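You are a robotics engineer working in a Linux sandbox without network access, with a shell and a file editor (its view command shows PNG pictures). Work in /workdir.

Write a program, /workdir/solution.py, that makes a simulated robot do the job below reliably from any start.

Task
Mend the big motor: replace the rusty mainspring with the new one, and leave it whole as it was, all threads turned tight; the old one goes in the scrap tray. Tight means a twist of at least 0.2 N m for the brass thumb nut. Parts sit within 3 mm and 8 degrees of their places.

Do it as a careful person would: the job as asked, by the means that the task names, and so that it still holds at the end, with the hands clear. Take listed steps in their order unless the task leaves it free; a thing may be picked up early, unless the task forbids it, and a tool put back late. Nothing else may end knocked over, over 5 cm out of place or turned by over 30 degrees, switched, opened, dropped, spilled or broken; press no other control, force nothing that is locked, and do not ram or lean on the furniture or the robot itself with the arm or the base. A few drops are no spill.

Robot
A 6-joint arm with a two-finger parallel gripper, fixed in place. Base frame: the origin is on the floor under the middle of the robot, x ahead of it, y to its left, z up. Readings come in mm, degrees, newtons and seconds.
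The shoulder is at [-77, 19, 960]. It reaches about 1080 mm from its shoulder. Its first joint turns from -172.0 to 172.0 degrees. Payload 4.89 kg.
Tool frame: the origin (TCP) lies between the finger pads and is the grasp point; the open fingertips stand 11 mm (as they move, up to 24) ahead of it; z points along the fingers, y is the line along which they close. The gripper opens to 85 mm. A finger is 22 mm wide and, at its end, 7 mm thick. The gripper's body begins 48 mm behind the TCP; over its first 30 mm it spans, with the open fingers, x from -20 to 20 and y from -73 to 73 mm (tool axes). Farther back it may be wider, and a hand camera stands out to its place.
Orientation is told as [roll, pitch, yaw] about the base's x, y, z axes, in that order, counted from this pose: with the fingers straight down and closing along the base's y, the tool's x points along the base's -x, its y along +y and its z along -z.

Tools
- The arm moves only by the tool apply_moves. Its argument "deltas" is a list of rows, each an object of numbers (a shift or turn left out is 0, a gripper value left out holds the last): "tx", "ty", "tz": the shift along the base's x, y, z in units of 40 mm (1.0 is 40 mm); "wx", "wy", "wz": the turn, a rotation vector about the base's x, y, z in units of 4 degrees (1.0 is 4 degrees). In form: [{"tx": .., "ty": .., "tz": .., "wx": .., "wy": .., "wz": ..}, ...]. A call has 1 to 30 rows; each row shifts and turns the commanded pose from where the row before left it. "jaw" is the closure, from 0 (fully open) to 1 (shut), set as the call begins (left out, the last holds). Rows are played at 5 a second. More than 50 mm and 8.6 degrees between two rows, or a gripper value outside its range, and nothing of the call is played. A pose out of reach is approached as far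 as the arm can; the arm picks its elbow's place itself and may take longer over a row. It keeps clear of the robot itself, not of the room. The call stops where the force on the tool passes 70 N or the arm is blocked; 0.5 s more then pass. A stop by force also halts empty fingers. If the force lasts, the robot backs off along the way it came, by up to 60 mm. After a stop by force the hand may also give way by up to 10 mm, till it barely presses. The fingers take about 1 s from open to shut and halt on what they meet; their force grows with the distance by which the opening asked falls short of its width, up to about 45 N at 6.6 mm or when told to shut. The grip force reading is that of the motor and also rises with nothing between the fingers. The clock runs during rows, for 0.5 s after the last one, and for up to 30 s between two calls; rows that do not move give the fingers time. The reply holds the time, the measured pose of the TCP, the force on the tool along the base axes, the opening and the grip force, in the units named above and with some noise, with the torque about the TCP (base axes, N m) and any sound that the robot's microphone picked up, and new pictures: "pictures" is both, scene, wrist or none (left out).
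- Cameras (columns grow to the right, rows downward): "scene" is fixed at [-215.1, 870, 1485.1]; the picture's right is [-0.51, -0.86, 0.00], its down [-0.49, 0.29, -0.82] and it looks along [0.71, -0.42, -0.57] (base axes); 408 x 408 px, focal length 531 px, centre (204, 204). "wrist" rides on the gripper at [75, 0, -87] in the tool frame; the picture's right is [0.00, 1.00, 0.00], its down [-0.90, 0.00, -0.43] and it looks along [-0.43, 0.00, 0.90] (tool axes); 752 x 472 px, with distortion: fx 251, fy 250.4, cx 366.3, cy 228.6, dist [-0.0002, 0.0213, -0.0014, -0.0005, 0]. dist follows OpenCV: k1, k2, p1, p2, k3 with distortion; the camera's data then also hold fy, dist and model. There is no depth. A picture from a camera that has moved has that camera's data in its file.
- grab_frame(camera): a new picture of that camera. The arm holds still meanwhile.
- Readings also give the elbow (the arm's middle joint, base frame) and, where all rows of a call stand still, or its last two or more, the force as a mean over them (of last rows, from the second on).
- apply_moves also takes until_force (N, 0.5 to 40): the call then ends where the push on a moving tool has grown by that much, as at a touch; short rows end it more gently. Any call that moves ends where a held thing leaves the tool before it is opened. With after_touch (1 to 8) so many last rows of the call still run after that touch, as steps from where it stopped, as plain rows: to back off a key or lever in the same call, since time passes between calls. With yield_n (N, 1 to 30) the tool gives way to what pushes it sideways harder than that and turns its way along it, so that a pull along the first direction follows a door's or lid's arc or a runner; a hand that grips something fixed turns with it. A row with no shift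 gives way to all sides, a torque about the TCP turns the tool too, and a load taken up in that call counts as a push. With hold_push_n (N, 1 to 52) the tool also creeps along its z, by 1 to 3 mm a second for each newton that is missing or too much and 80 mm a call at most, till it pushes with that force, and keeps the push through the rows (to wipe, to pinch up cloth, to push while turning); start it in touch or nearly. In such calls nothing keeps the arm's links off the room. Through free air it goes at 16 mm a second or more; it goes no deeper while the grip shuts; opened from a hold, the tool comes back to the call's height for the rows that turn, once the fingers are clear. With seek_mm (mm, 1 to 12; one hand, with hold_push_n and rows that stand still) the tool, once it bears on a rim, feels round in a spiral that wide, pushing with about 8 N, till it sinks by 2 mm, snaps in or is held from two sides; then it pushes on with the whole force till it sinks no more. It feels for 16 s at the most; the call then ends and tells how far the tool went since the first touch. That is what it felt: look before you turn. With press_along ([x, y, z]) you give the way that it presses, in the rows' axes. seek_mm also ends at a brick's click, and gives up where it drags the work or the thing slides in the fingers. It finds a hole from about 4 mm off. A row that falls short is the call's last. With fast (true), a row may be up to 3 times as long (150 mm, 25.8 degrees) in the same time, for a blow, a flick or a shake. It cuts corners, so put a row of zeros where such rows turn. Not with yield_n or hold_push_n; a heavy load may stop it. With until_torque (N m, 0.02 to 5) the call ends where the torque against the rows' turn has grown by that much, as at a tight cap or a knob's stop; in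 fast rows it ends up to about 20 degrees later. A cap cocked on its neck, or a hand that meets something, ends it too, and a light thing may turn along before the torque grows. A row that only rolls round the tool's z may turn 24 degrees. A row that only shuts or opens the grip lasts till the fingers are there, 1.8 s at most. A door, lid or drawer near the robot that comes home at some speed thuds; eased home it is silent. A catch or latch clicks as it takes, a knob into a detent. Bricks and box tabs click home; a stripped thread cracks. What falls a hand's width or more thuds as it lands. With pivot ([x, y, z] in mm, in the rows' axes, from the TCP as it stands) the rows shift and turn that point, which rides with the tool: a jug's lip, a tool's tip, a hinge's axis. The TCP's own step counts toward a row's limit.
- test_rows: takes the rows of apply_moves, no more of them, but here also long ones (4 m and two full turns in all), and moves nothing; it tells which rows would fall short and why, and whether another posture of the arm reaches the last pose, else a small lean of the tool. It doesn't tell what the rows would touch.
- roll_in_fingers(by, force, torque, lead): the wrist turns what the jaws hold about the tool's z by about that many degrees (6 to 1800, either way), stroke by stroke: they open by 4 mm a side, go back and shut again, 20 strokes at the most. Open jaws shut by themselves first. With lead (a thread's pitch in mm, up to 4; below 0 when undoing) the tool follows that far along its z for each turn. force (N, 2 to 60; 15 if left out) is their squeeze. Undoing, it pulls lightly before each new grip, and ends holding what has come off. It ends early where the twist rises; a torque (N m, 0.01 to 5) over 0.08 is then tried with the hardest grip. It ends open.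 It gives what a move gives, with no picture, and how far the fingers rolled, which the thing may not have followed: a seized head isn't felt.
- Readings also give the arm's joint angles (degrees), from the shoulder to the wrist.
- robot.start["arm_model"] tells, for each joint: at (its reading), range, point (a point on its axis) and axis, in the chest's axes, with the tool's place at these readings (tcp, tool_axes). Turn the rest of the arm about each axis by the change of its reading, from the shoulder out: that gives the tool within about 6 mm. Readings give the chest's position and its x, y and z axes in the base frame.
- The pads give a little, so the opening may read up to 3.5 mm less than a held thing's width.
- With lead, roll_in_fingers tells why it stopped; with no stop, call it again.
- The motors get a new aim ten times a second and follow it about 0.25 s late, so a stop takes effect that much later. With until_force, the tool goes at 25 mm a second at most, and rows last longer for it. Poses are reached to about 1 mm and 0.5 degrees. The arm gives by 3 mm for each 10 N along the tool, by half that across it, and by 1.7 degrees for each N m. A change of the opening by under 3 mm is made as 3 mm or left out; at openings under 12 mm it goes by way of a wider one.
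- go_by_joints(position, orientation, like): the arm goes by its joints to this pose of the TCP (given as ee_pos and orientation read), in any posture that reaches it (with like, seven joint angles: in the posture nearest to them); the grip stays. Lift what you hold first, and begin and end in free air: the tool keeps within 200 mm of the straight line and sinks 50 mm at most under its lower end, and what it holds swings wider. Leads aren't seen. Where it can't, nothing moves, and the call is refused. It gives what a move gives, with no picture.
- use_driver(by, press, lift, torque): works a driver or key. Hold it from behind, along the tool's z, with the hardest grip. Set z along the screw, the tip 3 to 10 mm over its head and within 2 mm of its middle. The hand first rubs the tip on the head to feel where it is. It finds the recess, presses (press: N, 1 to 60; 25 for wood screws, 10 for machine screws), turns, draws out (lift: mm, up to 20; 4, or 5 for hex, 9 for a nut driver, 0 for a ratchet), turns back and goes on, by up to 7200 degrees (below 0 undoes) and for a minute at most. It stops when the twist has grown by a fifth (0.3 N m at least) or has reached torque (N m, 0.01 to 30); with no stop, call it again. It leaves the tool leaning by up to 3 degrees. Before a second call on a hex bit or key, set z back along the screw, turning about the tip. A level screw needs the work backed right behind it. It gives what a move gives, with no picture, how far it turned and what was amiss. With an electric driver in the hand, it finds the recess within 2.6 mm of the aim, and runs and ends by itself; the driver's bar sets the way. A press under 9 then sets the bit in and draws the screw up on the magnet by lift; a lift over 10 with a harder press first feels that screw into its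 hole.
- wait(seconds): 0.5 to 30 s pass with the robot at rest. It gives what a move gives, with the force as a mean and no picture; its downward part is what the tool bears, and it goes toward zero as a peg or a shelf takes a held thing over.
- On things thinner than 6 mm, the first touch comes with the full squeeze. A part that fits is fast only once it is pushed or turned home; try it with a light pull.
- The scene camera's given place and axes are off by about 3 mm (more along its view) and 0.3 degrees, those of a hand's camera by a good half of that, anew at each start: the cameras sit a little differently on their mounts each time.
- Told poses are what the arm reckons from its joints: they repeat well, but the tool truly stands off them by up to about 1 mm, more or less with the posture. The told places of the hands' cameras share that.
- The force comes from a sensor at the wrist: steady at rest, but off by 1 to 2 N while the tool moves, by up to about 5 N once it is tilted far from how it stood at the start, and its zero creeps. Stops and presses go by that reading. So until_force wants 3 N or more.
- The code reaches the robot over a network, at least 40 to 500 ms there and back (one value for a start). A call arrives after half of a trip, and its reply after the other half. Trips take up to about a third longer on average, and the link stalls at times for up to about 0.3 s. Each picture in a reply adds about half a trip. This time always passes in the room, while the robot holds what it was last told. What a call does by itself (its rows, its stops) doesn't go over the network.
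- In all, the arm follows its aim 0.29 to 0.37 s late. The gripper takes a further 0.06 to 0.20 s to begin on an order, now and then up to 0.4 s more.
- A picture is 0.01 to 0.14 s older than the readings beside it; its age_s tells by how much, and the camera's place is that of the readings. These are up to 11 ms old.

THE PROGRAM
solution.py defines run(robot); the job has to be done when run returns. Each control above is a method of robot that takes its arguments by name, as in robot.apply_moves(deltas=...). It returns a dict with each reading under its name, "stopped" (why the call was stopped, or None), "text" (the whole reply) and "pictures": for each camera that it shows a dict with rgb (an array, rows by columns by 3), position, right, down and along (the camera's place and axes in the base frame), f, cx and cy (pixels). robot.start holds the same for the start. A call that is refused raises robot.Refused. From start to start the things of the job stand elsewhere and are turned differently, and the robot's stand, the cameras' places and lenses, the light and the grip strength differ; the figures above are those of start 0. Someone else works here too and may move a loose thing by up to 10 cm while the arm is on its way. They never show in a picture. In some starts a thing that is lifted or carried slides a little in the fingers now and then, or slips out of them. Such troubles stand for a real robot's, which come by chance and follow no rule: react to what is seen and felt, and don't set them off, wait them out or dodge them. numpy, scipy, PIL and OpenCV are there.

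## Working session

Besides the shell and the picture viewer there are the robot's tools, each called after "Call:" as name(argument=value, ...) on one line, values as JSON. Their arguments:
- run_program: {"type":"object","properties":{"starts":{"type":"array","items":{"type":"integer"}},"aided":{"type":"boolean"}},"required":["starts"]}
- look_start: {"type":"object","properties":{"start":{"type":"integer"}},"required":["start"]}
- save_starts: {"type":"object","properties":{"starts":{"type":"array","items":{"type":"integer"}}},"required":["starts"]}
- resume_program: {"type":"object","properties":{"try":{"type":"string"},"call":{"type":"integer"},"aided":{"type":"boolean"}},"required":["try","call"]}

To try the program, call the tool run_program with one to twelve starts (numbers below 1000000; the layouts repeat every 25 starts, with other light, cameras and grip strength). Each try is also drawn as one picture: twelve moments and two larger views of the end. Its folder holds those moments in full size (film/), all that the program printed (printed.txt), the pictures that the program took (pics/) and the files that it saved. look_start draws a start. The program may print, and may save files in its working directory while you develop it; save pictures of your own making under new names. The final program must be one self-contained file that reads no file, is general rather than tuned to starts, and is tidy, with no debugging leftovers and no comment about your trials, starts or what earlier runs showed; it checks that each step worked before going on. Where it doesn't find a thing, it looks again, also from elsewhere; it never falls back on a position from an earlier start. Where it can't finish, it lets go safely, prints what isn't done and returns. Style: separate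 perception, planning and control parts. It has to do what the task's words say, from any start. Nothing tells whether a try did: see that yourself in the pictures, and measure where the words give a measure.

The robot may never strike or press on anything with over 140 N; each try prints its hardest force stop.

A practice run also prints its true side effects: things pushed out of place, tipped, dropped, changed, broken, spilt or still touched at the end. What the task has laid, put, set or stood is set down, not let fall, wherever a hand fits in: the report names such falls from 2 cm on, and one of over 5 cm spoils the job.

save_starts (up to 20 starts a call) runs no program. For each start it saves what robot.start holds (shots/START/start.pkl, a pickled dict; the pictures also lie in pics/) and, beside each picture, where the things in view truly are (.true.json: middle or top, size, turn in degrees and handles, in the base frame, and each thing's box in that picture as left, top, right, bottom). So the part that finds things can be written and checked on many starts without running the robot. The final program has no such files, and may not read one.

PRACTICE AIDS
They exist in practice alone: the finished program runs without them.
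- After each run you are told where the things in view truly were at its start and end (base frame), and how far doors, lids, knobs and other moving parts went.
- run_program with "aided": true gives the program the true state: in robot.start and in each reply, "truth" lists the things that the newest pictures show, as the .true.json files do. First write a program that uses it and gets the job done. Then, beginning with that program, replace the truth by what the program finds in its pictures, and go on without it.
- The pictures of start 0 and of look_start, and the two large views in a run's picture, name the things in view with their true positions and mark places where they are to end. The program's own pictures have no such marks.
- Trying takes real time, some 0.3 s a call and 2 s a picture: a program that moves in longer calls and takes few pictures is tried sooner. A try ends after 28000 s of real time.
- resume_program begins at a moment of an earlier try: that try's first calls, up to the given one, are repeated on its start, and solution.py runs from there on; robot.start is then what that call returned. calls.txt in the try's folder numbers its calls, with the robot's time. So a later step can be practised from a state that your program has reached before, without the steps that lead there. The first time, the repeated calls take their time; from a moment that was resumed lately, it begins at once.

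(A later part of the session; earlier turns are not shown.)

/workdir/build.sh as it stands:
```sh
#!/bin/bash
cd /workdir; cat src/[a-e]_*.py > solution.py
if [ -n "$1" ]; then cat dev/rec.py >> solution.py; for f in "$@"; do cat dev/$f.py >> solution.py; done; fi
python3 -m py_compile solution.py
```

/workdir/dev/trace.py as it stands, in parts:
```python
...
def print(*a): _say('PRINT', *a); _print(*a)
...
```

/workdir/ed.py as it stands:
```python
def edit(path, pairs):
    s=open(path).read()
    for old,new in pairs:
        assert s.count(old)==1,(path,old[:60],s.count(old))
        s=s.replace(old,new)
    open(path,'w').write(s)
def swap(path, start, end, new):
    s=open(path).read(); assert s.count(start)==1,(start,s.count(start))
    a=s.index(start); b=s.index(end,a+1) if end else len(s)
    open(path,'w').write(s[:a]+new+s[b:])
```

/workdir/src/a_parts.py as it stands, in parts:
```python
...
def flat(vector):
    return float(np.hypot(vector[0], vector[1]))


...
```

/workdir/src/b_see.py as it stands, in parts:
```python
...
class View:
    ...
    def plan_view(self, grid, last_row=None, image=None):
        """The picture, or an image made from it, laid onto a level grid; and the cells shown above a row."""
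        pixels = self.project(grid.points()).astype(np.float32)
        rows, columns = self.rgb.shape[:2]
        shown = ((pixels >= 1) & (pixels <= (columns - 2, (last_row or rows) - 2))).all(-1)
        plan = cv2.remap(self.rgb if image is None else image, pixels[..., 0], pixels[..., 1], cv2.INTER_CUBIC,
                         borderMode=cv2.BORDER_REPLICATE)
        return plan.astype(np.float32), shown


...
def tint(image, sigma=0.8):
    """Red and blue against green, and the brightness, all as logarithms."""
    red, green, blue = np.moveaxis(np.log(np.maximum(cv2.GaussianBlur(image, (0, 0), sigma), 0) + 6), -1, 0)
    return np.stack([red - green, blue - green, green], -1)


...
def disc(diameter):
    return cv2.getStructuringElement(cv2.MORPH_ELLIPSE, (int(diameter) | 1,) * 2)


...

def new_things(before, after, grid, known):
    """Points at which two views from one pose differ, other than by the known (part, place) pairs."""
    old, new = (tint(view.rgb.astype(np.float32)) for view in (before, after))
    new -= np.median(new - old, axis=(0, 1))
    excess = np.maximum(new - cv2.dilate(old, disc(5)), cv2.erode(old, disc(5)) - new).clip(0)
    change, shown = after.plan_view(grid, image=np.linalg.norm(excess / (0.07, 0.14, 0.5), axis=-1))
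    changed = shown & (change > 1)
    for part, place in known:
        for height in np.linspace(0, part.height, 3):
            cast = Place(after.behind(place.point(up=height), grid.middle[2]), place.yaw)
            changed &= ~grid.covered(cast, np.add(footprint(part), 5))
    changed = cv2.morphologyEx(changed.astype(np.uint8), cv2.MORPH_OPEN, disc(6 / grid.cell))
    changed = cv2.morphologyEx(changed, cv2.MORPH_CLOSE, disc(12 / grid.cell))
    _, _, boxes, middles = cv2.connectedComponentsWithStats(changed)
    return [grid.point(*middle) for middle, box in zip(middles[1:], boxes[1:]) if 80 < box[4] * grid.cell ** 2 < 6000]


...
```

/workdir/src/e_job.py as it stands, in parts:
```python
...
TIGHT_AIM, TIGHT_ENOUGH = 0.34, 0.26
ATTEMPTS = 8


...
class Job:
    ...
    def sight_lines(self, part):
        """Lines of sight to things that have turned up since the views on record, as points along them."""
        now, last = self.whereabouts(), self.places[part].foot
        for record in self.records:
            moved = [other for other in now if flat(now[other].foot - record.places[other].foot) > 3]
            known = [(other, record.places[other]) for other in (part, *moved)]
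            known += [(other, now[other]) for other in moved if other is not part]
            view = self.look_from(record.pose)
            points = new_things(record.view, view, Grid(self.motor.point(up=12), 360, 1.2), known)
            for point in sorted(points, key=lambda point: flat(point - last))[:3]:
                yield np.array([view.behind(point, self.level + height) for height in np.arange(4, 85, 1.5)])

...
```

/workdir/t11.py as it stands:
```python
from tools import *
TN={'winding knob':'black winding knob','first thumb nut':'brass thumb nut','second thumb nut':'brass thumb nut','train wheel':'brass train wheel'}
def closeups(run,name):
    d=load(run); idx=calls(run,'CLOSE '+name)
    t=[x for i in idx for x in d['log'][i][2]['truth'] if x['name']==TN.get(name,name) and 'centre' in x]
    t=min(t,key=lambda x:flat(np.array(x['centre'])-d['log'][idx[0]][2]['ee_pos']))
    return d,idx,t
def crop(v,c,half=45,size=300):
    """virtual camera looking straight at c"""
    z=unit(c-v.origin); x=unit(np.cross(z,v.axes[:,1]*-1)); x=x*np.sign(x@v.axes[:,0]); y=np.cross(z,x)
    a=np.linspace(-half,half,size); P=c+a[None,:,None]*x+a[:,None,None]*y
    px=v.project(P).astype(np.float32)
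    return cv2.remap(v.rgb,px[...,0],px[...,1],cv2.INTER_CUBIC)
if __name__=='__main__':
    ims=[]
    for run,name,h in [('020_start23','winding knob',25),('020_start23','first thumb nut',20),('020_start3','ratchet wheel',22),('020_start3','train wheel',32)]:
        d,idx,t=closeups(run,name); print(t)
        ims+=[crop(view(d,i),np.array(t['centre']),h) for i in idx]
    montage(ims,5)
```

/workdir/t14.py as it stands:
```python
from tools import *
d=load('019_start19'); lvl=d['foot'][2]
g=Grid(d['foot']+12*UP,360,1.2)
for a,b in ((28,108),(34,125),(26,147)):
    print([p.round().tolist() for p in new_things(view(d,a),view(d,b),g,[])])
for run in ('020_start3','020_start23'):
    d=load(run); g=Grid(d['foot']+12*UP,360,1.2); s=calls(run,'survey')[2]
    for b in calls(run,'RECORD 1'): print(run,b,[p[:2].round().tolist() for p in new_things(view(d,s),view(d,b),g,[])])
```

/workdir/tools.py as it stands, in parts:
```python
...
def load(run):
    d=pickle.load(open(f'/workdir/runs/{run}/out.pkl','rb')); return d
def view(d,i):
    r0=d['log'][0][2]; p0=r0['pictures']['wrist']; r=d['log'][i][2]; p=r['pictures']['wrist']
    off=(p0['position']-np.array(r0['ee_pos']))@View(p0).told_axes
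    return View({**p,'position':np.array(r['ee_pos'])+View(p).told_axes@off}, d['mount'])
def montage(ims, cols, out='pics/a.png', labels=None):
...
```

View /workdir/pics/a.png

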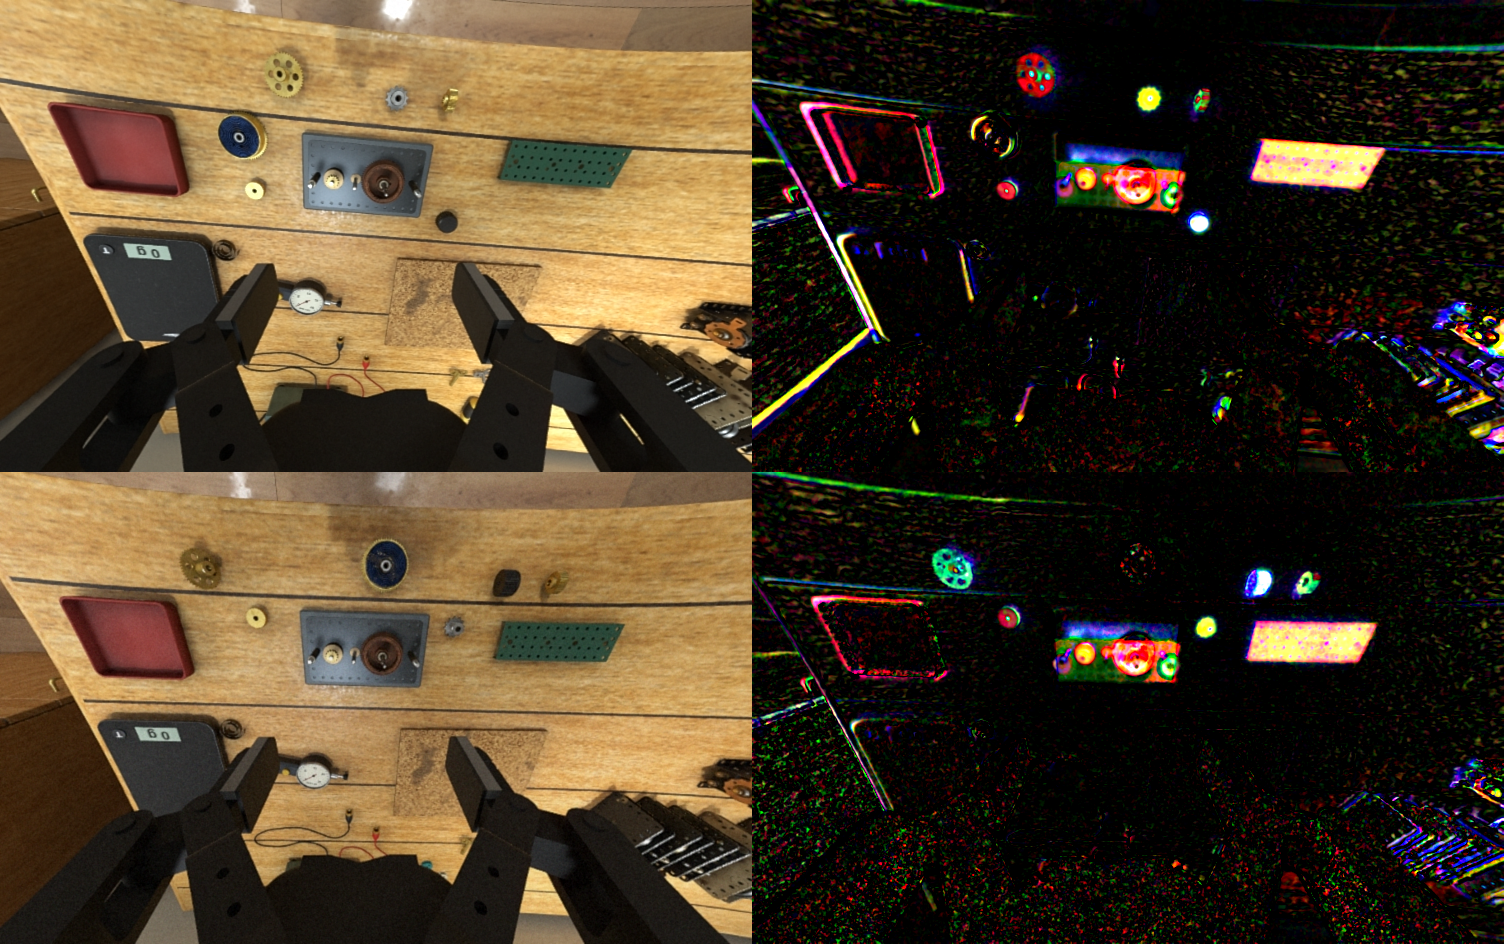

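```bash
cd /workdir && python3 - <<'EOF'
from ed import *
swap('src/b_see.py', "def new_things(before, after, grid, known):", "    for part, place in known:", '''def new_things(before, after, grid, known):
    """Points at which two views from one pose differ, other than by the known (part, place) pairs.

    The poses never quite agree, so the old picture is tried both fixed to the bench and fixed to the hand.
    """
    image, shown = after.plan_view(grid)
    olds = [tint(old) for old, _ in (before.plan_view(grid), after.plan_view(grid, image=before.rgb))]
    new = tint(image)
    new -= np.median((new - olds[0])[shown], axis=0)
    slack = disc(4 / grid.cell)
    excess = [np.maximum(new - cv2.dilate(old, slack), cv2.erode(old, slack) - new).clip(0) for old in olds]
    changed = shown & (np.linalg.norm(np.divide(excess, (0.07, 0.14, 0.5)), axis=-1).min(0) > 1)
''')
edit('src/b_see.py', [("or an image made from it,", "or another in its stead,")])
EOF
sed -i 's/(26,147)/(24,147)/' t14.py; python3 t14.py
```

```text
[[517.0, 633.0, 773.0], [413.0, 655.0, 773.0], [604.0, 675.0, 773.0]]
[[494.0, 632.0, 773.0], [413.0, 655.0, 773.0], [604.0, 674.0, 773.0]]
[[769.0, 263.0, 773.0], [483.0, 405.0, 773.0], [448.0, 485.0, 773.0], [403.0, 485.0, 773.0], [388.0, 516.0, 773.0], [346.0, 535.0, 773.0], [270.0, 610.0, 773.0], [780.0, 645.0, 773.0], [418.0, 657.0, 773.0], [921.0, 663.0, 773.0], [603.0, 674.0, 773.0], [733.0, 697.0, 773.0], [963.0, 712.0, 773.0], [629.0, 832.0, 773.0], [352.0, 828.0, 773.0], [381.0, 884.0, 773.0], [773.0, 946.0, 773.0], [302.0, 965.0, 773.0], [969.0, 959.0, 773.0], [940.0, 993.0, 773.0]]
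020_start3 207 [[606.0, 503.0], [736.0, 568.0], [521.0, 604.0], [473.0, 646.0], [926.0, 651.0], [562.0, 780.0], [923.0, 1026.0]]
020_start3 242 [[606.0, 503.0], [736.0, 569.0], [474.0, 646.0], [430.0, 690.0], [562.0, 780.0]]
020_start3 281 [[611.0, 493.0], [737.0, 568.0], [474.0, 647.0], [925.0, 650.0], [430.0, 690.0], [561.0, 780.0], [926.0, 1023.0]]
020_start3 320 [[697.0, 423.0], [611.0, 493.0], [695.0, 514.0], [736.0, 568.0], [473.0, 646.0], [927.0, 651.0], [430.0, 690.0], [562.0, 780.0], [966.0, 950.0]]
020_start23 206 [[680.0, 457.0], [747.0, 490.0], [465.0, 589.0], [426.0, 641.0], [522.0, 699.0], [1004.0, 872.0], [1007.0, 937.0], [942.0, 959.0]]
020_start23 249 [[680.0, 456.0], [746.0, 490.0], [465.0, 589.0], [426.0, 641.0], [387.0, 682.0]]
020_start23 292 [[683.0, 379.0], [680.0, 456.0], [426.0, 641.0], [502.0, 641.0], [1000.0, 663.0], [387.0, 682.0], [1034.0, 919.0], [981.0, 962.0]]
020_start23 332 [[683.0, 380.0], [594.0, 455.0], [681.0, 456.0], [520.0, 526.0], [426.0, 641.0], [502.0, 641.0], [387.0, 682.0], [1030.0, 924.0]]
```

```bash
cd /workdir && sed -i 's/(24,147)/(26,147)/' t14.py; python3 t14.py | sed -n 3p; python3 - <<'EOF'
from ed import *
edit('src/e_job.py', [("""            for point in sorted(points, key=lambda point: flat(point - last))[:3]:
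""", """            points = [point for point in points if flat(point - last) < ROLLING_RANGE]
            for point in sorted(points, key=lambda point: flat(point - last))[:3]:
"""), ("ATTEMPTS = 8\n", "ROLLING_RANGE = 260.0    # how far from where it fell a part is looked for\nATTEMPTS = 8\n")])
EOF
./build.sh trace chaos && python3 -c "import solution"
```

```text
[[791.0, 329.0, 773.0], [608.0, 311.0, 773.0], [612.0, 336.0, 773.0], [558.0, 369.0, 773.0], [731.0, 438.0, 773.0], [838.0, 391.0, 773.0], [607.0, 414.0, 773.0], [808.0, 530.0, 773.0], [764.0, 532.0, 773.0], [623.0, 624.0, 773.0], [867.0, 675.0, 773.0], [267.0, 704.0, 773.0], [413.0, 656.0, 773.0], [922.0, 662.0, 773.0], [604.0, 674.0, 773.0], [346.0, 720.0, 773.0], [563.0, 935.0, 773.0], [339.0, 834.0, 773.0], [291.0, 843.0, 773.0], [432.0, 985.0, 773.0], [406.0, 1011.0, 773.0]]
```

Call:
run_program(starts=[0,1,2,4,5,6], aided=true)

```text
start 0: the program ran to its end; ended at 1207 s after 503 calls; force stops 0; side effects: k4 knob on the floor; picture: runs/021_start0/film.png
truly, at the start (base frame, mm): new mainspring middle [653.0, 514.0, 769.0], turned -103.0 degrees; green top plate middle [576.0, 689.0, 812.0], turned -45.0 degrees; brass thumb nut middle [531.0, 734.0, 824.0], turned -45.0 degrees; brass thumb nut middle [621.0, 645.0, 824.0], turned -45.0 degrees; black winding knob middle [559.0, 706.0, 832.0], turned -45.0 degrees; rusty mainspring middle [559.0, 706.0, 785.0], turned -45.0 degrees; scrap tray top [785.0, 474.0, 764.0], turned -45.0 degrees
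truly, at the end (base frame, mm): new mainspring middle [653.0, 514.0, 769.0], turned -103.0 degrees; ratchet wheel middle [559.0, 706.0, 804.0], turned -45.0 degrees; brass train wheel middle [585.0, 681.0, 795.0], turned -45.0 degrees; green top plate middle [576.0, 689.0, 812.0], turned -45.0 degrees; brass thumb nut middle [531.0, 734.0, 824.0], turned -45.0 degrees; brass thumb nut middle [621.0, 645.0, 824.0], turned -45.0 degrees; rusty mainspring middle [559.0, 706.0, 785.0], turned -45.0 degrees; scrap tray top [785.0, 474.0, 764.0], turned -45.0 degrees; big clockwork motor middle [576.0, 689.0, 798.0], turned -45.0 degrees; tachometer spindle middle [756.0, 830.0, 770.0], turned to -0.0 degrees (shut 0.0, open 360.0); hand tachometer middle [799.0, 763.0, 772.0], turned 123.0 degrees; broken mainspring middle [820.0, 639.0, 764.0], turned -45.0 degrees; scrap tray middle [785.0, 474.0, 772.0], turned -45.0 degrees; cork work board middle [605.0, 979.0, 764.0], turned -44.0 degrees; black lead plug middle [824.0, 909.0, 767.0], turned -45.0 degrees
truly, parts that move: tachometer spindle turns from 0 (shut) to 360 (open) degrees: -0 at the start, -0 to -0 on the way, -0 at the end; tachometer pointer turns from 0 (shut) to 270 (open) degrees: 0 at the start, 0 to 0 on the way, 0 at the end; zero button slides from 0 (shut) to 3 (open) mm: -0 at the start, -0 to -0 on the way, -0 at the end; kitchen scale tare button slides from 0 (shut) to 2 (open) mm: -0 at the start, -0 to -0 on the way, -0 at the end; smooth black clockwork motor winding square turns from 0 (shut) to -360 (open) degrees: 0 at the start, 0 to 0 on the way, 0 at the end
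the winding knob slipped out of the fingers; trying again
the winding knob was not found; trying again
the winding knob was not found; trying again
the winding knob was not found; trying again
the winding knob was not found; trying again
the winding knob was not found; trying again
the winding knob was not found; trying again
Stopped: the winding knob was not found. Not done: take off the winding knob; take off the first thumb nut; take off the second thumb nut; take off the top plate; take off the ratchet wheel; take off the train wheel; put the rusty mainspring in the scrap tray; put on the new mainspring; put on the train wheel; put on the ratchet wheel; put on the top plate; put on the second thumb nut; put on the first thumb nut; put on the winding knob.

start 1: the program ran to its end; ended at 603 s after 216 calls; force stops 0; side effects: none; picture: runs/021_start1/film.png
truly, at the start (base frame, mm): new mainspring middle [662.0, 601.0, 769.0], turned -107.0 degrees; brass train wheel middle [550.0, 716.0, 795.0], turned -45.0 degrees; green top plate middle [541.0, 725.0, 812.0], turned -45.0 degrees; brass thumb nut middle [496.0, 770.0, 824.0], turned -45.0 degrees; brass thumb nut middle [586.0, 680.0, 824.0], turned -45.0 degrees; black winding knob middle [524.0, 742.0, 832.0], turned -45.0 degrees; rusty mainspring middle [524.0, 742.0, 785.0], turned -45.0 degrees; scrap tray top [750.0, 509.0, 764.0], turned -45.0 degrees
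truly, at the end (base frame, mm): new mainspring middle [662.0, 601.0, 769.0], turned -107.0 degrees; ratchet wheel middle [524.0, 742.0, 804.0], turned -45.0 degrees; brass train wheel middle [550.0, 716.0, 795.0], turned -45.0 degrees; green top plate middle [541.0, 725.0, 812.0], turned -45.0 degrees; brass thumb nut middle [496.0, 770.0, 824.0], turned -45.0 degrees; brass thumb nut middle [586.0, 680.0, 824.0], turned -45.0 degrees; black winding knob middle [467.0, 792.0, 775.0], turned -42.0 degrees; rusty mainspring middle [524.0, 742.0, 785.0], turned -45.0 degrees; scrap tray top [750.0, 509.0, 764.0], turned -45.0 degrees; big clockwork motor middle [541.0, 725.0, 798.0], turned -45.0 degrees; zero button middle [775.0, 782.0, 783.0], slid to -0.0 (shut 0.0, open 3.0); tachometer spindle middle [721.0, 865.0, 770.0], turned to -0.0 degrees (shut 0.0, open 360.0); hand tachometer middle [764.0, 798.0, 772.0], turned 123.0 degrees; broken mainspring middle [785.0, 674.0, 764.0], turned -45.0 degrees; scrap tray middle [750.0, 509.0, 772.0], turned -45.0 degrees; cork work board middle [569.0, 1015.0, 764.0], turned -44.0 degrees
truly, parts that move: zero button slides from 0 (shut) to 3 (open) mm: -0 at the start, -0 to -0 on the way, -0 at the end; tachometer spindle turns from 0 (shut) to 360 (open) degrees: -0 at the start, -0 to -0 on the way, -0 at the end; tachometer pointer turns from 0 (shut) to 270 (open) degrees: 0 at the start, 0 to 0 on the way, 0 at the end; kitchen scale tare button slides from 0 (shut) to 2 (open) mm: -0 at the start, -0 to -0 on the way, -0 at the end
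the winding knob slipped out of the fingers; trying again
the fingers did not close on the winding knob; trying again
the fingers met something on the way to the winding knob; trying again
the fingers met something on the way to the winding knob; trying again
the fingers met something on the way to the winding knob; trying again
the fingers met something on the way to the winding knob; trying again
the fingers met something on the way to the winding knob; trying again
Stopped: the fingers met something on the way to the winding knob. Not done: take off the winding knob; take off the first thumb nut; take off the second thumb nut; take off the top plate; take off the ratchet wheel; take off the train wheel; put the rusty mainspring in the scrap tray; put on the new mainspring; put on the train wheel; put on the ratchet wheel; put on the top plate; put on the second thumb nut; put on the first thumb nut; put on the winding knob.

start 2: the program ran to its end; ended at 1149 s after 417 calls; force stops 0; side effects: k4 knob on the floor; picture: runs/021_start2/film.png
truly, at the start (base frame, mm): new mainspring middle [803.0, 557.0, 769.0], turned -45.0 degrees; brass train wheel middle [656.0, 610.0, 795.0], turned -45.0 degrees; green top plate middle [647.0, 619.0, 812.0], turned -45.0 degrees; brass thumb nut middle [602.0, 664.0, 824.0], turned -45.0 degrees; brass thumb nut middle [692.0, 574.0, 824.0], turned -45.0 degrees; black winding knob middle [630.0, 636.0, 832.0], turned -45.0 degrees; rusty mainspring middle [630.0, 636.0, 785.0], turned -45.0 degrees; scrap tray top [856.0, 403.0, 764.0], turned -45.0 degrees
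truly, at the end (base frame, mm): new mainspring middle [803.0, 557.0, 769.0], turned -45.0 degrees; ratchet wheel middle [630.0, 636.0, 804.0], turned -45.0 degrees; brass train wheel middle [656.0, 610.0, 795.0], turned -45.0 degrees; green top plate middle [647.0, 619.0, 812.0], turned -45.0 degrees; brass thumb nut middle [602.0, 664.0, 824.0], turned -45.0 degrees; brass thumb nut middle [692.0, 574.0, 824.0], turned -45.0 degrees; black winding knob middle [12.0, 591.0, 15.0], turned -5.0 degrees; rusty mainspring middle [630.0, 636.0, 785.0], turned -45.0 degrees; scrap tray top [856.0, 403.0, 764.0], turned -45.0 degrees; big clockwork motor middle [647.0, 619.0, 798.0], turned -45.0 degrees; zero button middle [881.0, 676.0, 783.0], slid to -0.0 (shut 0.0, open 3.0); tachometer spindle middle [827.0, 759.0, 770.0], turned to -0.0 degrees (shut 0.0, open 360.0); hand tachometer middle [870.0, 692.0, 772.0], turned 123.0 degrees; broken mainspring middle [891.0, 568.0, 764.0], turned -45.0 degrees; scrap tray middle [856.0, 403.0, 772.0], turned -45.0 degrees; cork work board middle [675.0, 909.0, 764.0], turned -44.0 degrees
truly, parts that move: zero button slides from 0 (shut) to 3 (open) mm: -0 at the start, -0 to -0 on the way, -0 at the end; tachometer spindle turns from 0 (shut) to 360 (open) degrees: -0 at the start, -0 to -0 on the way, -0 at the end; tachometer pointer turns from 0 (shut) to 270 (open) degrees: 0 at the start, 0 to 0 on the way, 0 at the end; kitchen scale tare button slides from 0 (shut) to 2 (open) mm: -0 at the start, -0 to -0 on the way, -0 at the end; smooth black clockwork motor winding square turns from 0 (shut) to -360 (open) degrees: 0 at the start, 0 to 0 on the way, 0 at the end
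the winding knob slipped out of the fingers; trying again
the winding knob was not found; trying again
the winding knob was not found; trying again
the winding knob was not found; trying again
the winding knob was not found; trying again
the winding knob was not found; trying again
the winding knob was not found; trying again
Stopped: the fingers met something on the way to the winding knob. Not done: take off the winding knob; take off the first thumb nut; take off the second thumb nut; take off the top plate; take off the ratchet wheel; take off the train wheel; put the rusty mainspring in the scrap tray; put on the new mainspring; put on the train wheel; put on the ratchet wheel; put on the top plate; put on the second thumb nut; put on the first thumb nut; put on the winding knob.

start 4: the program ran to its end; ended at 2413 s after 822 calls; force stops 0; side effects: none; picture: runs/021_start4/film.png
truly, at the start (base frame, mm): new mainspring middle [645.0, 372.0, 769.0], turned 150.0 degrees; brass train wheel middle [585.0, 539.0, 795.0], turned -45.0 degrees; green top plate middle [576.0, 548.0, 812.0], turned -45.0 degrees; brass thumb nut middle [531.0, 593.0, 824.0], turned -45.0 degrees; brass thumb nut middle [621.0, 503.0, 824.0], turned -45.0 degrees; black winding knob middle [559.0, 565.0, 832.0], turned -45.0 degrees; rusty mainspring middle [559.0, 565.0, 785.0], turned -45.0 degrees; scrap tray top [785.0, 332.0, 764.0], turned -45.0 degrees
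truly, at the end (base frame, mm): 
truly, parts that move: tachometer spindle turns from 0 (shut) to 360 (open) degrees: -0 at the start, -0 to -0 on the way, -0 at the end; kitchen scale tare button slides from 0 (shut) to 2 (open) mm: -0 at the start, -0 to -0 on the way, -0 at the end; tachometer pointer turns from 0 (shut) to 270 (open) degrees: 0 at the start, 0 to 0 on the way, 0 at the end; zero button slides from 0 (shut) to 3 (open) mm: -0 at the start, -0 to -0 on the way, -0 at the end; smooth black clockwork motor winding square turns from 0 (shut) to -360 (open) degrees: 0 at the start, 0 to 0 on the way, 0 at the end; smooth black clockwork motor drive shaft turns from 0 (shut) to 360 (open) degrees: 0 at the start, 0 to 0 on the way, 0 at the end
the first thumb nut slipped out of the fingers; trying again
the second thumb nut slipped out of the fingers; trying again
the ratchet wheel slipped out of the fingers; trying again
the train wheel slipped out of the fingers; trying again
the rusty mainspring slipped out of the fingers; trying again
the train wheel slipped out of the fingers; trying again
the ratchet wheel slipped out of the fingers; trying again
the second thumb nut is no longer where it was; trying again
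the second thumb nut has slid in the fingers; trying again
the second thumb nut has slid in the fingers; trying again
the second thumb nut has slid in the fingers; trying again
the second thumb nut has slid in the fingers; trying again
the second thumb nut has slid in the fingers; trying again
the second thumb nut sits askew in the fingers; trying again
Stopped: the second thumb nut has slid in the fingers. Not done: put on the second thumb nut; put on the first thumb nut; put on the winding knob.

start 5: the program ran to its end; ended at 949 s after 274 calls; force stops 0; side effects: none; picture: runs/021_start5/film.png
truly, at the start (base frame, mm): new mainspring middle [513.0, 488.0, 769.0], turned -87.0 degrees; ratchet wheel middle [453.0, 671.0, 804.0], turned -45.0 degrees; brass train wheel middle [479.0, 645.0, 795.0], turned -45.0 degrees; green top plate middle [470.0, 654.0, 812.0], turned -45.0 degrees; brass thumb nut middle [425.0, 699.0, 824.0], turned -45.0 degrees; brass thumb nut middle [515.0, 609.0, 824.0], turned -45.0 degrees; black winding knob middle [453.0, 671.0, 832.0], turned -45.0 degrees; rusty mainspring middle [453.0, 671.0, 785.0], turned -45.0 degrees; scrap tray top [679.0, 438.0, 764.0], turned -45.0 degrees; big clockwork motor middle [470.0, 654.0, 798.0], turned -45.0 degrees
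truly, at the end (base frame, mm): new mainspring middle [513.0, 488.0, 769.0], turned -87.0 degrees; ratchet wheel middle [453.0, 671.0, 804.0], turned -45.0 degrees; brass train wheel middle [479.0, 645.0, 795.0], turned -45.0 degrees; green top plate middle [470.0, 654.0, 812.0], turned -45.0 degrees; brass thumb nut middle [343.0, 697.0, 766.0], turned -19.0 degrees; brass thumb nut middle [515.0, 609.0, 824.0], turned -45.0 degrees; black winding knob middle [315.0, 707.0, 769.0], turned 165.0 degrees; rusty mainspring middle [453.0, 671.0, 785.0], turned -45.0 degrees; scrap tray top [679.0, 438.0, 764.0], turned -45.0 degrees; big clockwork motor middle [470.0, 654.0, 798.0], turned -45.0 degrees; tachometer spindle middle [650.0, 794.0, 770.0], turned to -0.0 degrees (shut 0.0, open 360.0); hand tachometer middle [693.0, 728.0, 772.0], turned 123.0 degrees; broken mainspring middle [714.0, 603.0, 764.0], turned -45.0 degrees; scrap tray middle [679.0, 438.0, 772.0], turned -45.0 degrees; cork work board middle [499.0, 944.0, 764.0], turned -44.0 degrees; black lead plug middle [718.0, 874.0, 767.0], turned -45.0 degrees
truly, parts that move: zero button slides from 0 (shut) to 3 (open) mm: -0 at the start, -0 to -0 on the way, -0 at the end; tachometer spindle turns from 0 (shut) to 360 (open) degrees: -0 at the start, -0 to -0 on the way, -0 at the end; tachometer pointer turns from 0 (shut) to 270 (open) degrees: 0 at the start, 0 to 0 on the way, 0 at the end; smooth black clockwork motor winding square turns from 0 (shut) to -360 (open) degrees: 0 at the start, 0 to 0 on the way, 0 at the end; kitchen scale tare button slides from 0 (shut) to 2 (open) mm: -0 at the start, -0 to -0 on the way, -0 at the end
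the winding knob slipped out of the fingers; trying again
the first thumb nut slipped out of the fingers; trying again
the fingers met something on the way to the first thumb nut; trying again
the fingers did not close on the first thumb nut; trying again
the fingers met something on the way to the first thumb nut; trying again
the fingers met something on the way to the first thumb nut; trying again
the fingers did not close on the first thumb nut; trying again
the fingers met something on the way to the first thumb nut; trying again
Stopped: the fingers did not close on the first thumb nut. Not done: take off the first thumb nut; take off the second thumb nut; take off the top plate; take off the ratchet wheel; take off the train wheel; put the rusty mainspring in the scrap tray; put on the new mainspring; put on the train wheel; put on the ratchet wheel; put on the top plate; put on the second thumb nut; put on the first thumb nut; put on the winding knob.

start 6: the program ran to its end; ended at 1425 s after 533 calls; force stops 0; side effects: none; picture: runs/021_start6/film.png
truly, at the start (base frame, mm): new mainspring middle [619.0, 432.0, 769.0], turned -56.0 degrees; brass train wheel middle [620.0, 575.0, 795.0], turned -45.0 degrees; green top plate middle [612.0, 583.0, 812.0], turned -45.0 degrees; brass thumb nut middle [567.0, 628.0, 824.0], turned -45.0 degrees; brass thumb nut middle [657.0, 538.0, 824.0], turned -45.0 degrees; black winding knob middle [595.0, 600.0, 832.0], turned -45.0 degrees; rusty mainspring middle [595.0, 600.0, 785.0], turned -45.0 degrees; scrap tray top [765.0, 383.0, 764.0], turned -129.0 degrees
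truly, at the end (base frame, mm): new mainspring middle [619.0, 432.0, 769.0], turned -56.0 degrees; ratchet wheel middle [595.0, 600.0, 804.0], turned -45.0 degrees; brass train wheel middle [620.0, 575.0, 795.0], turned -45.0 degrees; green top plate middle [612.0, 583.0, 812.0], turned -45.0 degrees; brass thumb nut middle [567.0, 628.0, 824.0], turned -45.0 degrees; brass thumb nut middle [657.0, 538.0, 824.0], turned -45.0 degrees; black winding knob middle [509.0, 574.0, 775.0], turned 136.0 degrees; rusty mainspring middle [595.0, 600.0, 785.0], turned -45.0 degrees; scrap tray top [765.0, 383.0, 764.0], turned -129.0 degrees; big clockwork motor middle [612.0, 583.0, 798.0], turned -45.0 degrees; zero button middle [845.0, 640.0, 783.0], slid to -0.0 (shut 0.0, open 3.0); tachometer spindle middle [791.0, 723.0, 770.0], turned to -0.0 degrees (shut 0.0, open 360.0); hand tachometer middle [834.0, 657.0, 772.0], turned 123.0 degrees; scrap tray middle [765.0, 383.0, 772.0], turned -129.0 degrees; broken mainspring middle [855.0, 533.0, 764.0], turned -45.0 degrees; cork work board middle [640.0, 873.0, 764.0], turned -44.0 degrees
truly, parts that move: tachometer spindle turns from 0 (shut) to 360 (open) degrees: -0 at the start, -0 to -0 on the way, -0 at the end; zero button slides from 0 (shut) to 3 (open) mm: -0 at the start, -0 to -0 on the way, -0 at the end; tachometer pointer turns from 0 (shut) to 270 (open) degrees: 0 at the start, 0 to 0 on the way, 0 at the end; smooth black clockwork motor winding square turns from 0 (shut) to -360 (open) degrees: 0 at the start, 0 to 0 on the way, 0 at the end; smooth black clockwork motor drive shaft turns from 0 (shut) to 360 (open) degrees: 0 at the start, 0 to 0 on the way, 0 at the end; kitchen scale tare button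 slides from 0 (shut) to 2 (open) mm: -0 at the start, -0 to -0 on the way, -0 at the end; electric motor reversing lever turns from 0 (shut) to 28 (open) degrees: 0 at the start, 0 to 0 on the way, 0 at the end
the winding knob slipped out of the fingers; trying again
the winding knob was not found; trying again
the winding knob was not found; trying again
the winding knob was not found; trying again
the winding knob was not found; trying again
the winding knob was not found; trying again
the winding knob was not found; trying again
Stopped: the winding knob was not found. Not done: take off the winding knob; take off the first thumb nut; take off the second thumb nut; take off the top plate; take off the ratchet wheel; take off the train wheel; put the rusty mainspring in the scrap tray; put on the new mainspring; put on the train wheel; put on the ratchet wheel; put on the top plate; put on the second thumb nut; put on the first thumb nut; put on the winding knob.
```

```bash
cd /workdir; ls runs | tail -8; for s in 0 2 6 1; do echo "== $s"; awk '/CHAOS/{on=1} on' runs/021_start$s/trace.txt | grep -v "survey\|sight_tray" | head -16 | cut -c1-210; done
```

```text
020_start23
020_start3
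021_start0
021_start1
021_start2
021_start4
021_start5
021_start6
== 0
  46   102s CHAOS drop winding knob f 0.29 lean 0 [478.4, 737.8, 874.0]
  47   104s     ! heard: thud
  47   104s PRINT the winding knob slipped out of the fingers; trying again
  47   104s > recover ( the winding knob slipped out of the fingers)
  48   105s > take_off ( winding knob)
  48   105s > find ( winding knob)
  48   105s > find_stray ( winding knob)
  50   110s    new things ()
  52   115s    new things ([590.8, 1100.3, 772.1])
  54   119s    new things ([723.3, 1049.2, 772.1])
  56   125s    new things ([847.2, 634.4, 772.1] [886.0, 662.4, 772.1] [570.3, 696.0, 772.1] [1004.9, 987.3, 772.1] [742.1, 982.9, 772.1] [971.5, 1005.1, 772.1] [765.9, 1032.4, 772.1] [1005.1, 1032.0, 772.1] [9
  66   148s    lie winding knob None fits 0.14/11 0.14/18 0.14/175 0.13/154 TRUE d=[101.8, -283.6, -803.0] tilt 0 yaw 108.0
  70   169s    sight winding knob score 0.26 NONE TRUE d=[146.3, -307.8, -760.7] tilt 0 yaw 108.0
  72   172s    sight winding knob score 0.28 NONE TRUE d=[61.5, -223.0, -760.7] tilt 0 yaw 108.0
  74   175s    sight winding knob score 0.00 NONE TRUE d=[91.1, -252.6, -760.7] tilt 0 yaw 108.0
  78   186s    sight winding knob score 0.22 NONE TRUE d=[54.1, -213.3, -760.7] tilt 0 yaw 108.0
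== 2
  47   111s CHAOS drop winding knob f 0.20 lean 0 [562.6, 668.2, 875.3]
  48   113s     ! heard: thud, thud
  48   113s PRINT the winding knob slipped out of the fingers; trying again
  48   113s > recover ( the winding knob slipped out of the fingers)
  49   114s > take_off ( winding knob)
  49   114s > find ( winding knob)
  49   114s > find_stray ( winding knob)
  51   118s    new things ()
  53   124s    new things ()
  55   128s    new things ()
  57   134s    new things ([641.1, 622.0, 773.3])
  67   160s    lie winding knob None fits 0.15/158 0.13/169 0.13/16 0.12/19 TRUE d=[-623.6, -30.1, -795.2] tilt 90 yaw -5.0
  71   182s    sight winding knob score 0.28 NONE TRUE d=[-656.2, 31.6, -755.9] tilt 90 yaw -5.0
  73   186s    sight winding knob score 0.25 NONE TRUE d=[-571.4, -52.4, -755.9] tilt 90 yaw -5.0
  75   189s    sight winding knob score 0.17 NONE TRUE d=[-621.8, -2.0, -755.9] tilt 90 yaw -5.0
  79   201s    sight winding knob score 0.18 NONE TRUE d=[-635.9, 16.6, -755.9] tilt 90 yaw -5.0
== 6
  47   113s CHAOS drop winding knob f 0.89 lean -30 [450.6, 671.0, 881.9]
  48   115s PRINT the winding knob slipped out of the fingers; trying again
  48   115s > recover ( the winding knob slipped out of the fingers)
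  49   116s > take_off ( winding knob)
  49   116s > find ( winding knob)
  49   116s > find_stray ( winding knob)
  51   120s    new things ([510.5, 576.3, 772.6] [588.9, 738.6, 772.6])
  61   144s    lie winding knob <509.0 574.6 772.6 tilt 15 to 180> fits 0.38/15 0.38/11 0.38/7 0.38/15 TRUE d=[0.0, -0.6, 2.4] tilt 90 yaw 136.0
  64   164s    sight winding knob score 0.39 NONE TRUE d=[0.0, -0.6, 4.8] tilt 90 yaw 136.0
  68   174s    sight winding knob score 0.39 NONE TRUE d=[-2.1, -2.4, 4.8] tilt 90 yaw 136.0
  70   178s    sight winding knob score 0.22 NONE TRUE d=[-38.1, -33.6, 4.8] tilt 90 yaw 136.0
  72   181s    sight winding knob score 0.23 NONE TRUE d=[-71.7, -85.6, 4.8] tilt 90 yaw 136.0
  76   193s    sight winding knob score 0.28 NONE TRUE d=[-130.0, 61.0, 4.8] tilt 90 yaw 136.0
  78   196s    sight winding knob score 0.29 NONE TRUE d=[-102.0, 33.0, 4.8] tilt 90 yaw 136.0
  80   200s    sight winding knob score 0.18 NONE TRUE d=[-202.8, 206.6, 4.8] tilt 90 yaw 136.0
  84   213s    sight winding knob score 0.00 NONE TRUE d=[-83.9, 15.8, 4.8] tilt 90 yaw 136.0
== 1
  46   102s CHAOS drop winding knob f 0.55 lean -15 [407.6, 779.0, 881.0]
  47   104s PRINT the winding knob slipped out of the fingers; trying again
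  47   104s > recover ( the winding knob slipped out of the fingers)
  48   105s > take_off ( winding knob)
  48   105s > find ( winding knob)
  48   105s > find_stray ( winding knob)
  50   108s    new things ([494.1, 891.2, 772.1])
  60   130s    lie winding knob <496.9 891.8 774.3 tilt 89 to 96> fits 0.45/89 0.39/145 0.39/160 0.38/31 TRUE d=[0.1, 0.2, 0.7] tilt 90 yaw -175.0
  60   130s > stand_up ( winding knob <496.9 891.8 774.3 tilt 89 to 96>)
  60   130s    stray grasp [497.1 883.0 788.6 y90.0 l25] hold lean 25.0 [4.4, 0.2, 30.0]
  70   169s     feel ([0.0, 0.0, 88.5] 12.00 3.00) False [497.3, 884.5, 874.0] foot (497.0 893.9 845.1 y-89.86) w 29.6
  70   169s > park ()
  70   169s   choose_spot ( (540.7 724.8 760.1 y-45.07)  ) -> (399.3 781.6 760.1 y-45.07)
  76   182s     feel ([-0.0, -0.0, -37.0] 4.00 4.00) False [404.8, 775.5, 797.6] foot (398.6 781.5 768.5 y-44.98) w 29.6
  77   185s     feel ([-0.0, -0.0, -18.0] 4.00 1.00) True [405.2, 775.5, 791.2] foot (399.0 781.5 762.1 y-44.98) w 29.6
  77   185s   lower_onto ( (399.3 781.6 760.1 y-45.07)) -> 2.05
```

```bash
cd /workdir && for s in 5 4; do echo "== $s"; grep "CHAOS\|lie \|stray grasp\|PRINT\|new things\|lower_onto" runs/021_start$s/trace.txt | head -44 | cut -c1-190; done
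```

```text
== 5
  49   109s CHAOS drop winding knob f 0.22 lean -30 [507.2, 721.1, 881.8]
  50   111s PRINT the winding knob slipped out of the fingers; trying again
  53   116s    new things ([544.1, 715.7, 772.4])
  63   139s    lie winding knob <546.2 717.2 769.0 tilt 179 to -23> fits 0.65/179 0.64/178 0.62/4 0.62/4 TRUE d=[-0.2, -0.2, 0.0] tilt 180 yaw -87.0
  63   139s    stray grasp [552.2 713.7 786.0 y150.0 l25] hold lean -60.0 [-12.0, -0.0, 25.8]
  81   200s   lower_onto ( (321.6 703.4 760.4 y-45.07)) -> 0.27
  86   211s    new things ([322.6, 710.8, 772.4])
  96   234s    lie winding knob <324.6 709.0 774.9 tilt 94 to -46> fits 0.40/94 0.36/98 0.33/19 0.32/4 TRUE d=[-0.6, 0.0, 0.1] tilt 90 yaw -136.0
  96   234s    stray grasp [327.9 705.7 789.4 y135.0 l25] hold lean -60.0 [-11.1, 0.0, 22.6]
 108   284s   lower_onto ( (328.7 710.5 760.4 y-45.07)) -> 0.01
 113   295s    new things ([330.8, 710.7, 772.4])
 123   318s    lie winding knob <328.1 712.0 769.9 tilt 6 to -69> fits 0.61/6 0.61/6 0.61/6 0.61/5 TRUE d=[-1.1, 0.0, -0.9] tilt 0 yaw 173.0
 144   553s CHAOS drop first thumb nut f 0.18 lean 15 [378.8, 744.9, 881.1]
 145   554s PRINT the first thumb nut slipped out of the fingers; trying again
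 150   563s    new things ([327.4, 706.6, 772.4])
 160   586s    lie first thumb nut <317.8 713.7 767.3 tilt 19 to -124> fits 0.41/19 0.41/19 0.41/19 0.41/19 TRUE d=[20.2, -17.7, -1.3] tilt 0 yaw -17.0
 160   586s    stray grasp [317.4 713.1 785.4 y60.0 l0] hold lean -20.0 [-3.5, -0.0, 25.9]
 162   608s PRINT the fingers met something on the way to the first thumb nut; trying again
 165   616s    new things ([328.9, 705.7, 772.4])
 175   638s    lie first thumb nut <313.0 711.1 769.9 tilt 16 to -9> fits 0.42/16 0.42/15 0.42/20 0.41/19 TRUE d=[25.0, -15.1, -3.9] tilt 0 yaw -18.0
 175   638s    stray grasp [313.5 711.0 788.1 y-180.0 l0] hold lean -15.0 [-2.5, -0.1, 25.4]
 181   668s PRINT the fingers did not close on the first thumb nut; trying again
 184   675s    new things ([328.1, 706.0, 772.4])
 194   698s    lie first thumb nut <313.1 707.4 768.3 tilt 15 to 47> fits 0.42/15 0.42/17 0.41/17 0.41/22 TRUE d=[24.9, -11.4, -2.3] tilt 0 yaw -18.0
 194   698s    stray grasp [313.5 707.8 786.4 y45.0 l0] hold lean 15.0 [2.5, -0.0, 25.4]
 196   718s PRINT the fingers met something on the way to the first thumb nut; trying again
 199   725s    new things ([329.1, 704.8, 772.4])
 209   748s    lie first thumb nut <318.2 713.5 767.6 tilt 22 to -126> fits 0.41/22 0.41/16 0.41/18 0.40/17 TRUE d=[19.8, -17.5, -1.6] tilt 0 yaw -18.0
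 209   748s    stray grasp [317.8 712.8 785.6 y45.0 l0] hold lean -20.0 [-3.6, 0.1, 25.8]
 211   767s PRINT the fingers met something on the way to the first thumb nut; trying again
 214   774s    new things ([328.5, 705.8, 772.4])
 224   797s    lie first thumb nut <312.3 708.2 769.1 tilt 19 to 23> fits 0.41/19 0.41/19 0.41/17 0.40/23 TRUE d=[25.7, -12.2, -3.1] tilt 0 yaw -17.0
 224   797s    stray grasp [312.9 708.5 787.2 y-165.0 l0] hold lean -20.0 [-3.5, 0.1, 25.9]
 234   827s PRINT the fingers did not close on the first thumb nut; trying again
 239   840s    new things ([330.4, 704.2, 772.4])
 249   863s    lie first thumb nut <313.1 706.1 768.4 tilt 18 to 34> fits 0.42/18 0.41/16 0.40/23 0.39/15 TRUE d=[28.9, -9.1, -2.4] tilt 0 yaw -19.0
 249   863s    stray grasp [313.6 706.4 786.4 y-150.0 l0] hold lean -20.0 [-3.5, 0.0, 25.9]
 251   882s PRINT the fingers met something on the way to the first thumb nut; trying again
 254   890s    new things ([330.7, 704.1, 772.4])
 264   913s    lie first thumb nut <312.7 706.4 769.0 tilt 18 to 22> fits 0.41/18 0.41/18 0.40/15 0.40/15 TRUE d=[30.3, -9.4, -3.0] tilt 0 yaw -19.0
 264   913s    stray grasp [313.3 706.6 787.0 y-165.0 l0] hold lean -15.0 [-2.6, 0.1, 25.4]
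 272   942s PRINT Stopped: the fingers did not close on the first thumb nut. Not done: take off the first thumb nut; take off the second thumb nut; take off the top plate; take off the ratch
== 4
  47   111s   lower_onto ( (640.0 639.8 760.6 y-45.09)) -> -0.81
  69   327s CHAOS drop first thumb nut f 0.17 lean -15 [469.6, 612.5, 881.8]
  70   329s PRINT the first thumb nut slipped out of the fingers; trying again
  75   338s    new things ([450.6, 684.1, 772.6])
  85   360s    lie first thumb nut <444.7 690.3 765.1 tilt 1 to 41> fits 0.55/1 0.55/0 0.55/1 0.55/1 TRUE d=[0.3, 0.7, 0.9] tilt 180 yaw 128.0
 104   601s CHAOS drop second thumb nut f 0.17 lean 0 [667.6, 456.5, 874.0]
 105   602s PRINT the second thumb nut slipped out of the fingers; trying again
 108   607s    new things ()
 110   613s    new things ([649.6, 470.5, 772.6] [947.0, 863.1, 772.6] [886.6, 919.1, 772.6])
 120   638s    lie second thumb nut <653.1 470.8 765.7 tilt 6 to -160> fits 0.56/6 0.56/6 0.56/1 0.55/9 TRUE d=[-1.1, 0.2, 0.3] tilt 180 yaw -18.0
 138   696s   lower_onto ( (392.4 647.2 760.6 y-45.07)) -> 0.55
 156   741s CHAOS drop ratchet wheel f 0.32 lean 0 [586.3, 649.1, 879.7]
 157   743s PRINT the ratchet wheel slipped out of the fingers; trying again
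 160   747s    new things ([581.7, 623.2, 772.6])
 170   769s    lie ratchet wheel <578.6 613.9 782.7 tilt 12 to 62> fits 0.22/12 0.18/26 0.17/27 0.17/23 TRUE d=[-0.6, 0.1, 0.3] tilt 15 yaw -45.0
 170   769s    stray grasp [577.9 612.7 794.9 y60.0 l0] hold lean 10.0 [0.8, 0.1, 24.9]
 185   817s   lower_onto ( (597.5 682.2 760.6 y-45.16)) -> 1.83
 190   827s    new things ([600.6, 682.6, 772.6])
 200   849s    lie ratchet wheel <599.5 685.3 772.3 tilt 20 to -142> fits 0.31/20 0.31/23 0.31/9 0.31/9 TRUE d=[-2.5, -2.3, -2.3] tilt 0 yaw 23.0
 200   849s    stray grasp [601.4 686.7 783.2 y45.0 l0] hold lean -20.0 [-3.1, 0.3, 25.9]
 215   901s   lower_onto ( (597.5 682.2 760.6 y-45.16)) -> 0.21
 220   911s    new things ([603.3, 677.3, 772.6])
 230   933s    lie ratchet wheel <603.0 679.1 770.2 tilt 9 to -118> fits 0.35/9 0.34/8 0.32/8 0.31/20 TRUE d=[-1.0, -1.1, -0.2] tilt 0 yaw 112.0
 247   987s CHAOS drop train wheel f 0.66 lean 0 [703.5, 600.7, 895.8]
 248   989s PRINT the train wheel slipped out of the fingers; trying again
 250   992s    new things ([669.3, 584.4, 772.6])
 260  1014s    lie train wheel <669.3 583.8 779.0 tilt 1 to -63> fits 0.54/1 0.54/1 0.54/1 0.40/176 TRUE d=[-0.3, 0.2, 0.0] tilt 0 yaw -46.0
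 283  1094s CHAOS drop rusty mainspring f 0.79 lean -15 [771.7, 345.1, 880.8]
 284  1096s PRINT the rusty mainspring slipped out of the fingers; trying again
 293  1113s    new things ()
 295  1119s    new things ([772.1, 313.9, 772.6] [560.2, 520.8, 772.6] [510.7, 600.0, 772.6])
 305  1144s    lie rusty mainspring <763.2 314.2 780.3 tilt 21 to -137> fits 0.39/21 0.39/10 0.39/160 0.39/22 TRUE d=[3.8, 1.8, 3.7] tilt 24 yaw -7.0
 305  1144s    stray grasp [765.2 316.0 784.9 y45.0 l0] hold lean -20.0 [-3.4, 0.1, 21.3]
 320  1211s   lower_onto ( (527.0 724.6 760.6 y-45.10)) -> 0.91
 325  1221s    new things ([524.2, 717.3, 772.6])
 335  1243s    lie rusty mainspring <528.4 724.8 768.3 tilt 1 to -91> fits 0.65/1 0.65/1 0.65/1 0.65/2 TRUE d=[-0.4, 0.2, 0.7] tilt 0 yaw 90.0
 354  1312s   lower_onto ( (784.4 331.5 764.6 y-135.00)) -> -0.40
 420  1442s CHAOS drop train wheel f 0.74 lean 0 [562.9, 527.4, 896.1]
 421  1444s PRINT the train wheel slipped out of the fingers; trying again
 425  1451s    new things ([703.5, 645.5, 772.6])
 435  1473s    lie train wheel <706.5 649.4 776.9 tilt 57 to 12> fits 0.31/57 0.23/122 0.17/176 0.17/176 TRUE d=[-0.5, 0.6, -0.9] tilt 57 yaw -141.0
 435  1473s    stray grasp [705.6 649.0 792.4 y15.0 l12] hold lean 25.0 [10.4, 0.1, 32.6]
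 452  1533s   lower_onto ( (689.6 590.2 760.6 y-45.15)) -> -0.88
 457  1542s    new things ([706.3, 605.7, 772.6])
```

```bash
cd /workdir && grep "lie \|stray grasp\|PRINT\|lower_onto" runs/021_start1/trace.txt | sed -n 4,16p | cut -c1-170; cat > t16.py <<'EOF'
from t11 import *
ims=[]
for run,k,h in [('021_start6',0,26),('021_start4',0,22),('021_start4',1,22),('021_start4',3,24)]:
    d=load(run); n,name,line,idx=d['lies'][k]
    t=[x for i in idx for x in d['log'][i][2]['truth'] if x['name']==TN.get(name,name) and 'centre' in x]
    t=min(t,key=lambda x:np.linalg.norm(line-np.array(x['centre']),axis=1).min()); print(t)
    ims+=[crop(view(d,i),np.array(t['centre']),h,220) for i in idx]
montage(ims,5)
EOF
python3 t16.py
```

```text
  77   185s   lower_onto ( (399.3 781.6 760.1 y-45.07)) -> 2.05
  92   216s    lie winding knob <399.1 782.8 775.4 tilt 89 to 137> fits 0.46/89 0.37/99 0.36/4 0.35/31 TRUE d=[-0.1, 0.2, -0.4] tilt 90 yaw -133.0
  92   216s    stray grasp [395.9 786.1 789.7 y-45.0 l25] hold lean -60.0 [-11.2, -0.1, 22.5]
  97   240s PRINT the fingers did not close on the winding knob; trying again
 114   283s    lie winding knob <467.1 792.0 774.3 tilt 88 to -132> fits 0.37/88 0.31/16 0.30/16 0.30/25 TRUE d=[-0.1, 0.0, 0.7] tilt 90 yaw -42.0
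 114   283s    stray grasp [463.7 788.8 788.6 y45.0 l25] hold lean -60.0 [-11.2, -0.1, 22.4]
 118   306s PRINT the fingers met something on the way to the winding knob; trying again
 135   345s    lie winding knob <467.2 792.1 774.6 tilt 89 to -132> fits 0.38/89 0.31/13 0.31/105 0.30/26 TRUE d=[-0.2, -0.1, 0.4] tilt 90 yaw -42.0
 135   345s    stray grasp [463.9 788.9 788.9 y45.0 l25] hold lean -60.0 [-11.2, -0.1, 22.4]
 139   366s PRINT the fingers met something on the way to the winding knob; trying again
 156   407s    lie winding knob <467.1 792.2 774.7 tilt 88 to -132> fits 0.39/88 0.32/15 0.32/15 0.31/25 TRUE d=[-0.1, -0.2, 0.3] tilt 90 yaw -42.0
 156   407s    stray grasp [463.8 788.9 789.0 y45.0 l25] hold lean -60.0 [-11.2, -0.1, 22.4]
 159   428s PRINT the fingers met something on the way to the winding knob; trying again
{'name': 'black winding knob', 'centre': [509.0, 574.0, 775.0], 'size': [30.0, 30.0, 19.0], 'yaw': 136.0, 'tilt': 90, 'foot_top_z': [755.0, 796.0]}
{'name': 'brass thumb nut', 'centre': [445.0, 691.0, 766.0], 'size': [25.0, 25.0, 13.0], 'yaw': 128.0, 'tilt': 180, 'foot_top_z': [760.0, 773.0]}
{'name': 'brass thumb nut', 'centre': [652.0, 471.0, 766.0], 'size': [25.0, 25.0, 13.0], 'yaw': -18.0, 'tilt': 180, 'foot_top_z': [760.0, 773.0]}
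{'name': 'ratchet wheel', 'centre': [597.0, 683.0, 770.0], 'size': [26.0, 26.0, 20.0], 'yaw': 23.0, 'tilt': 0, 'foot_top_z': [760.0, 779.0]}
```

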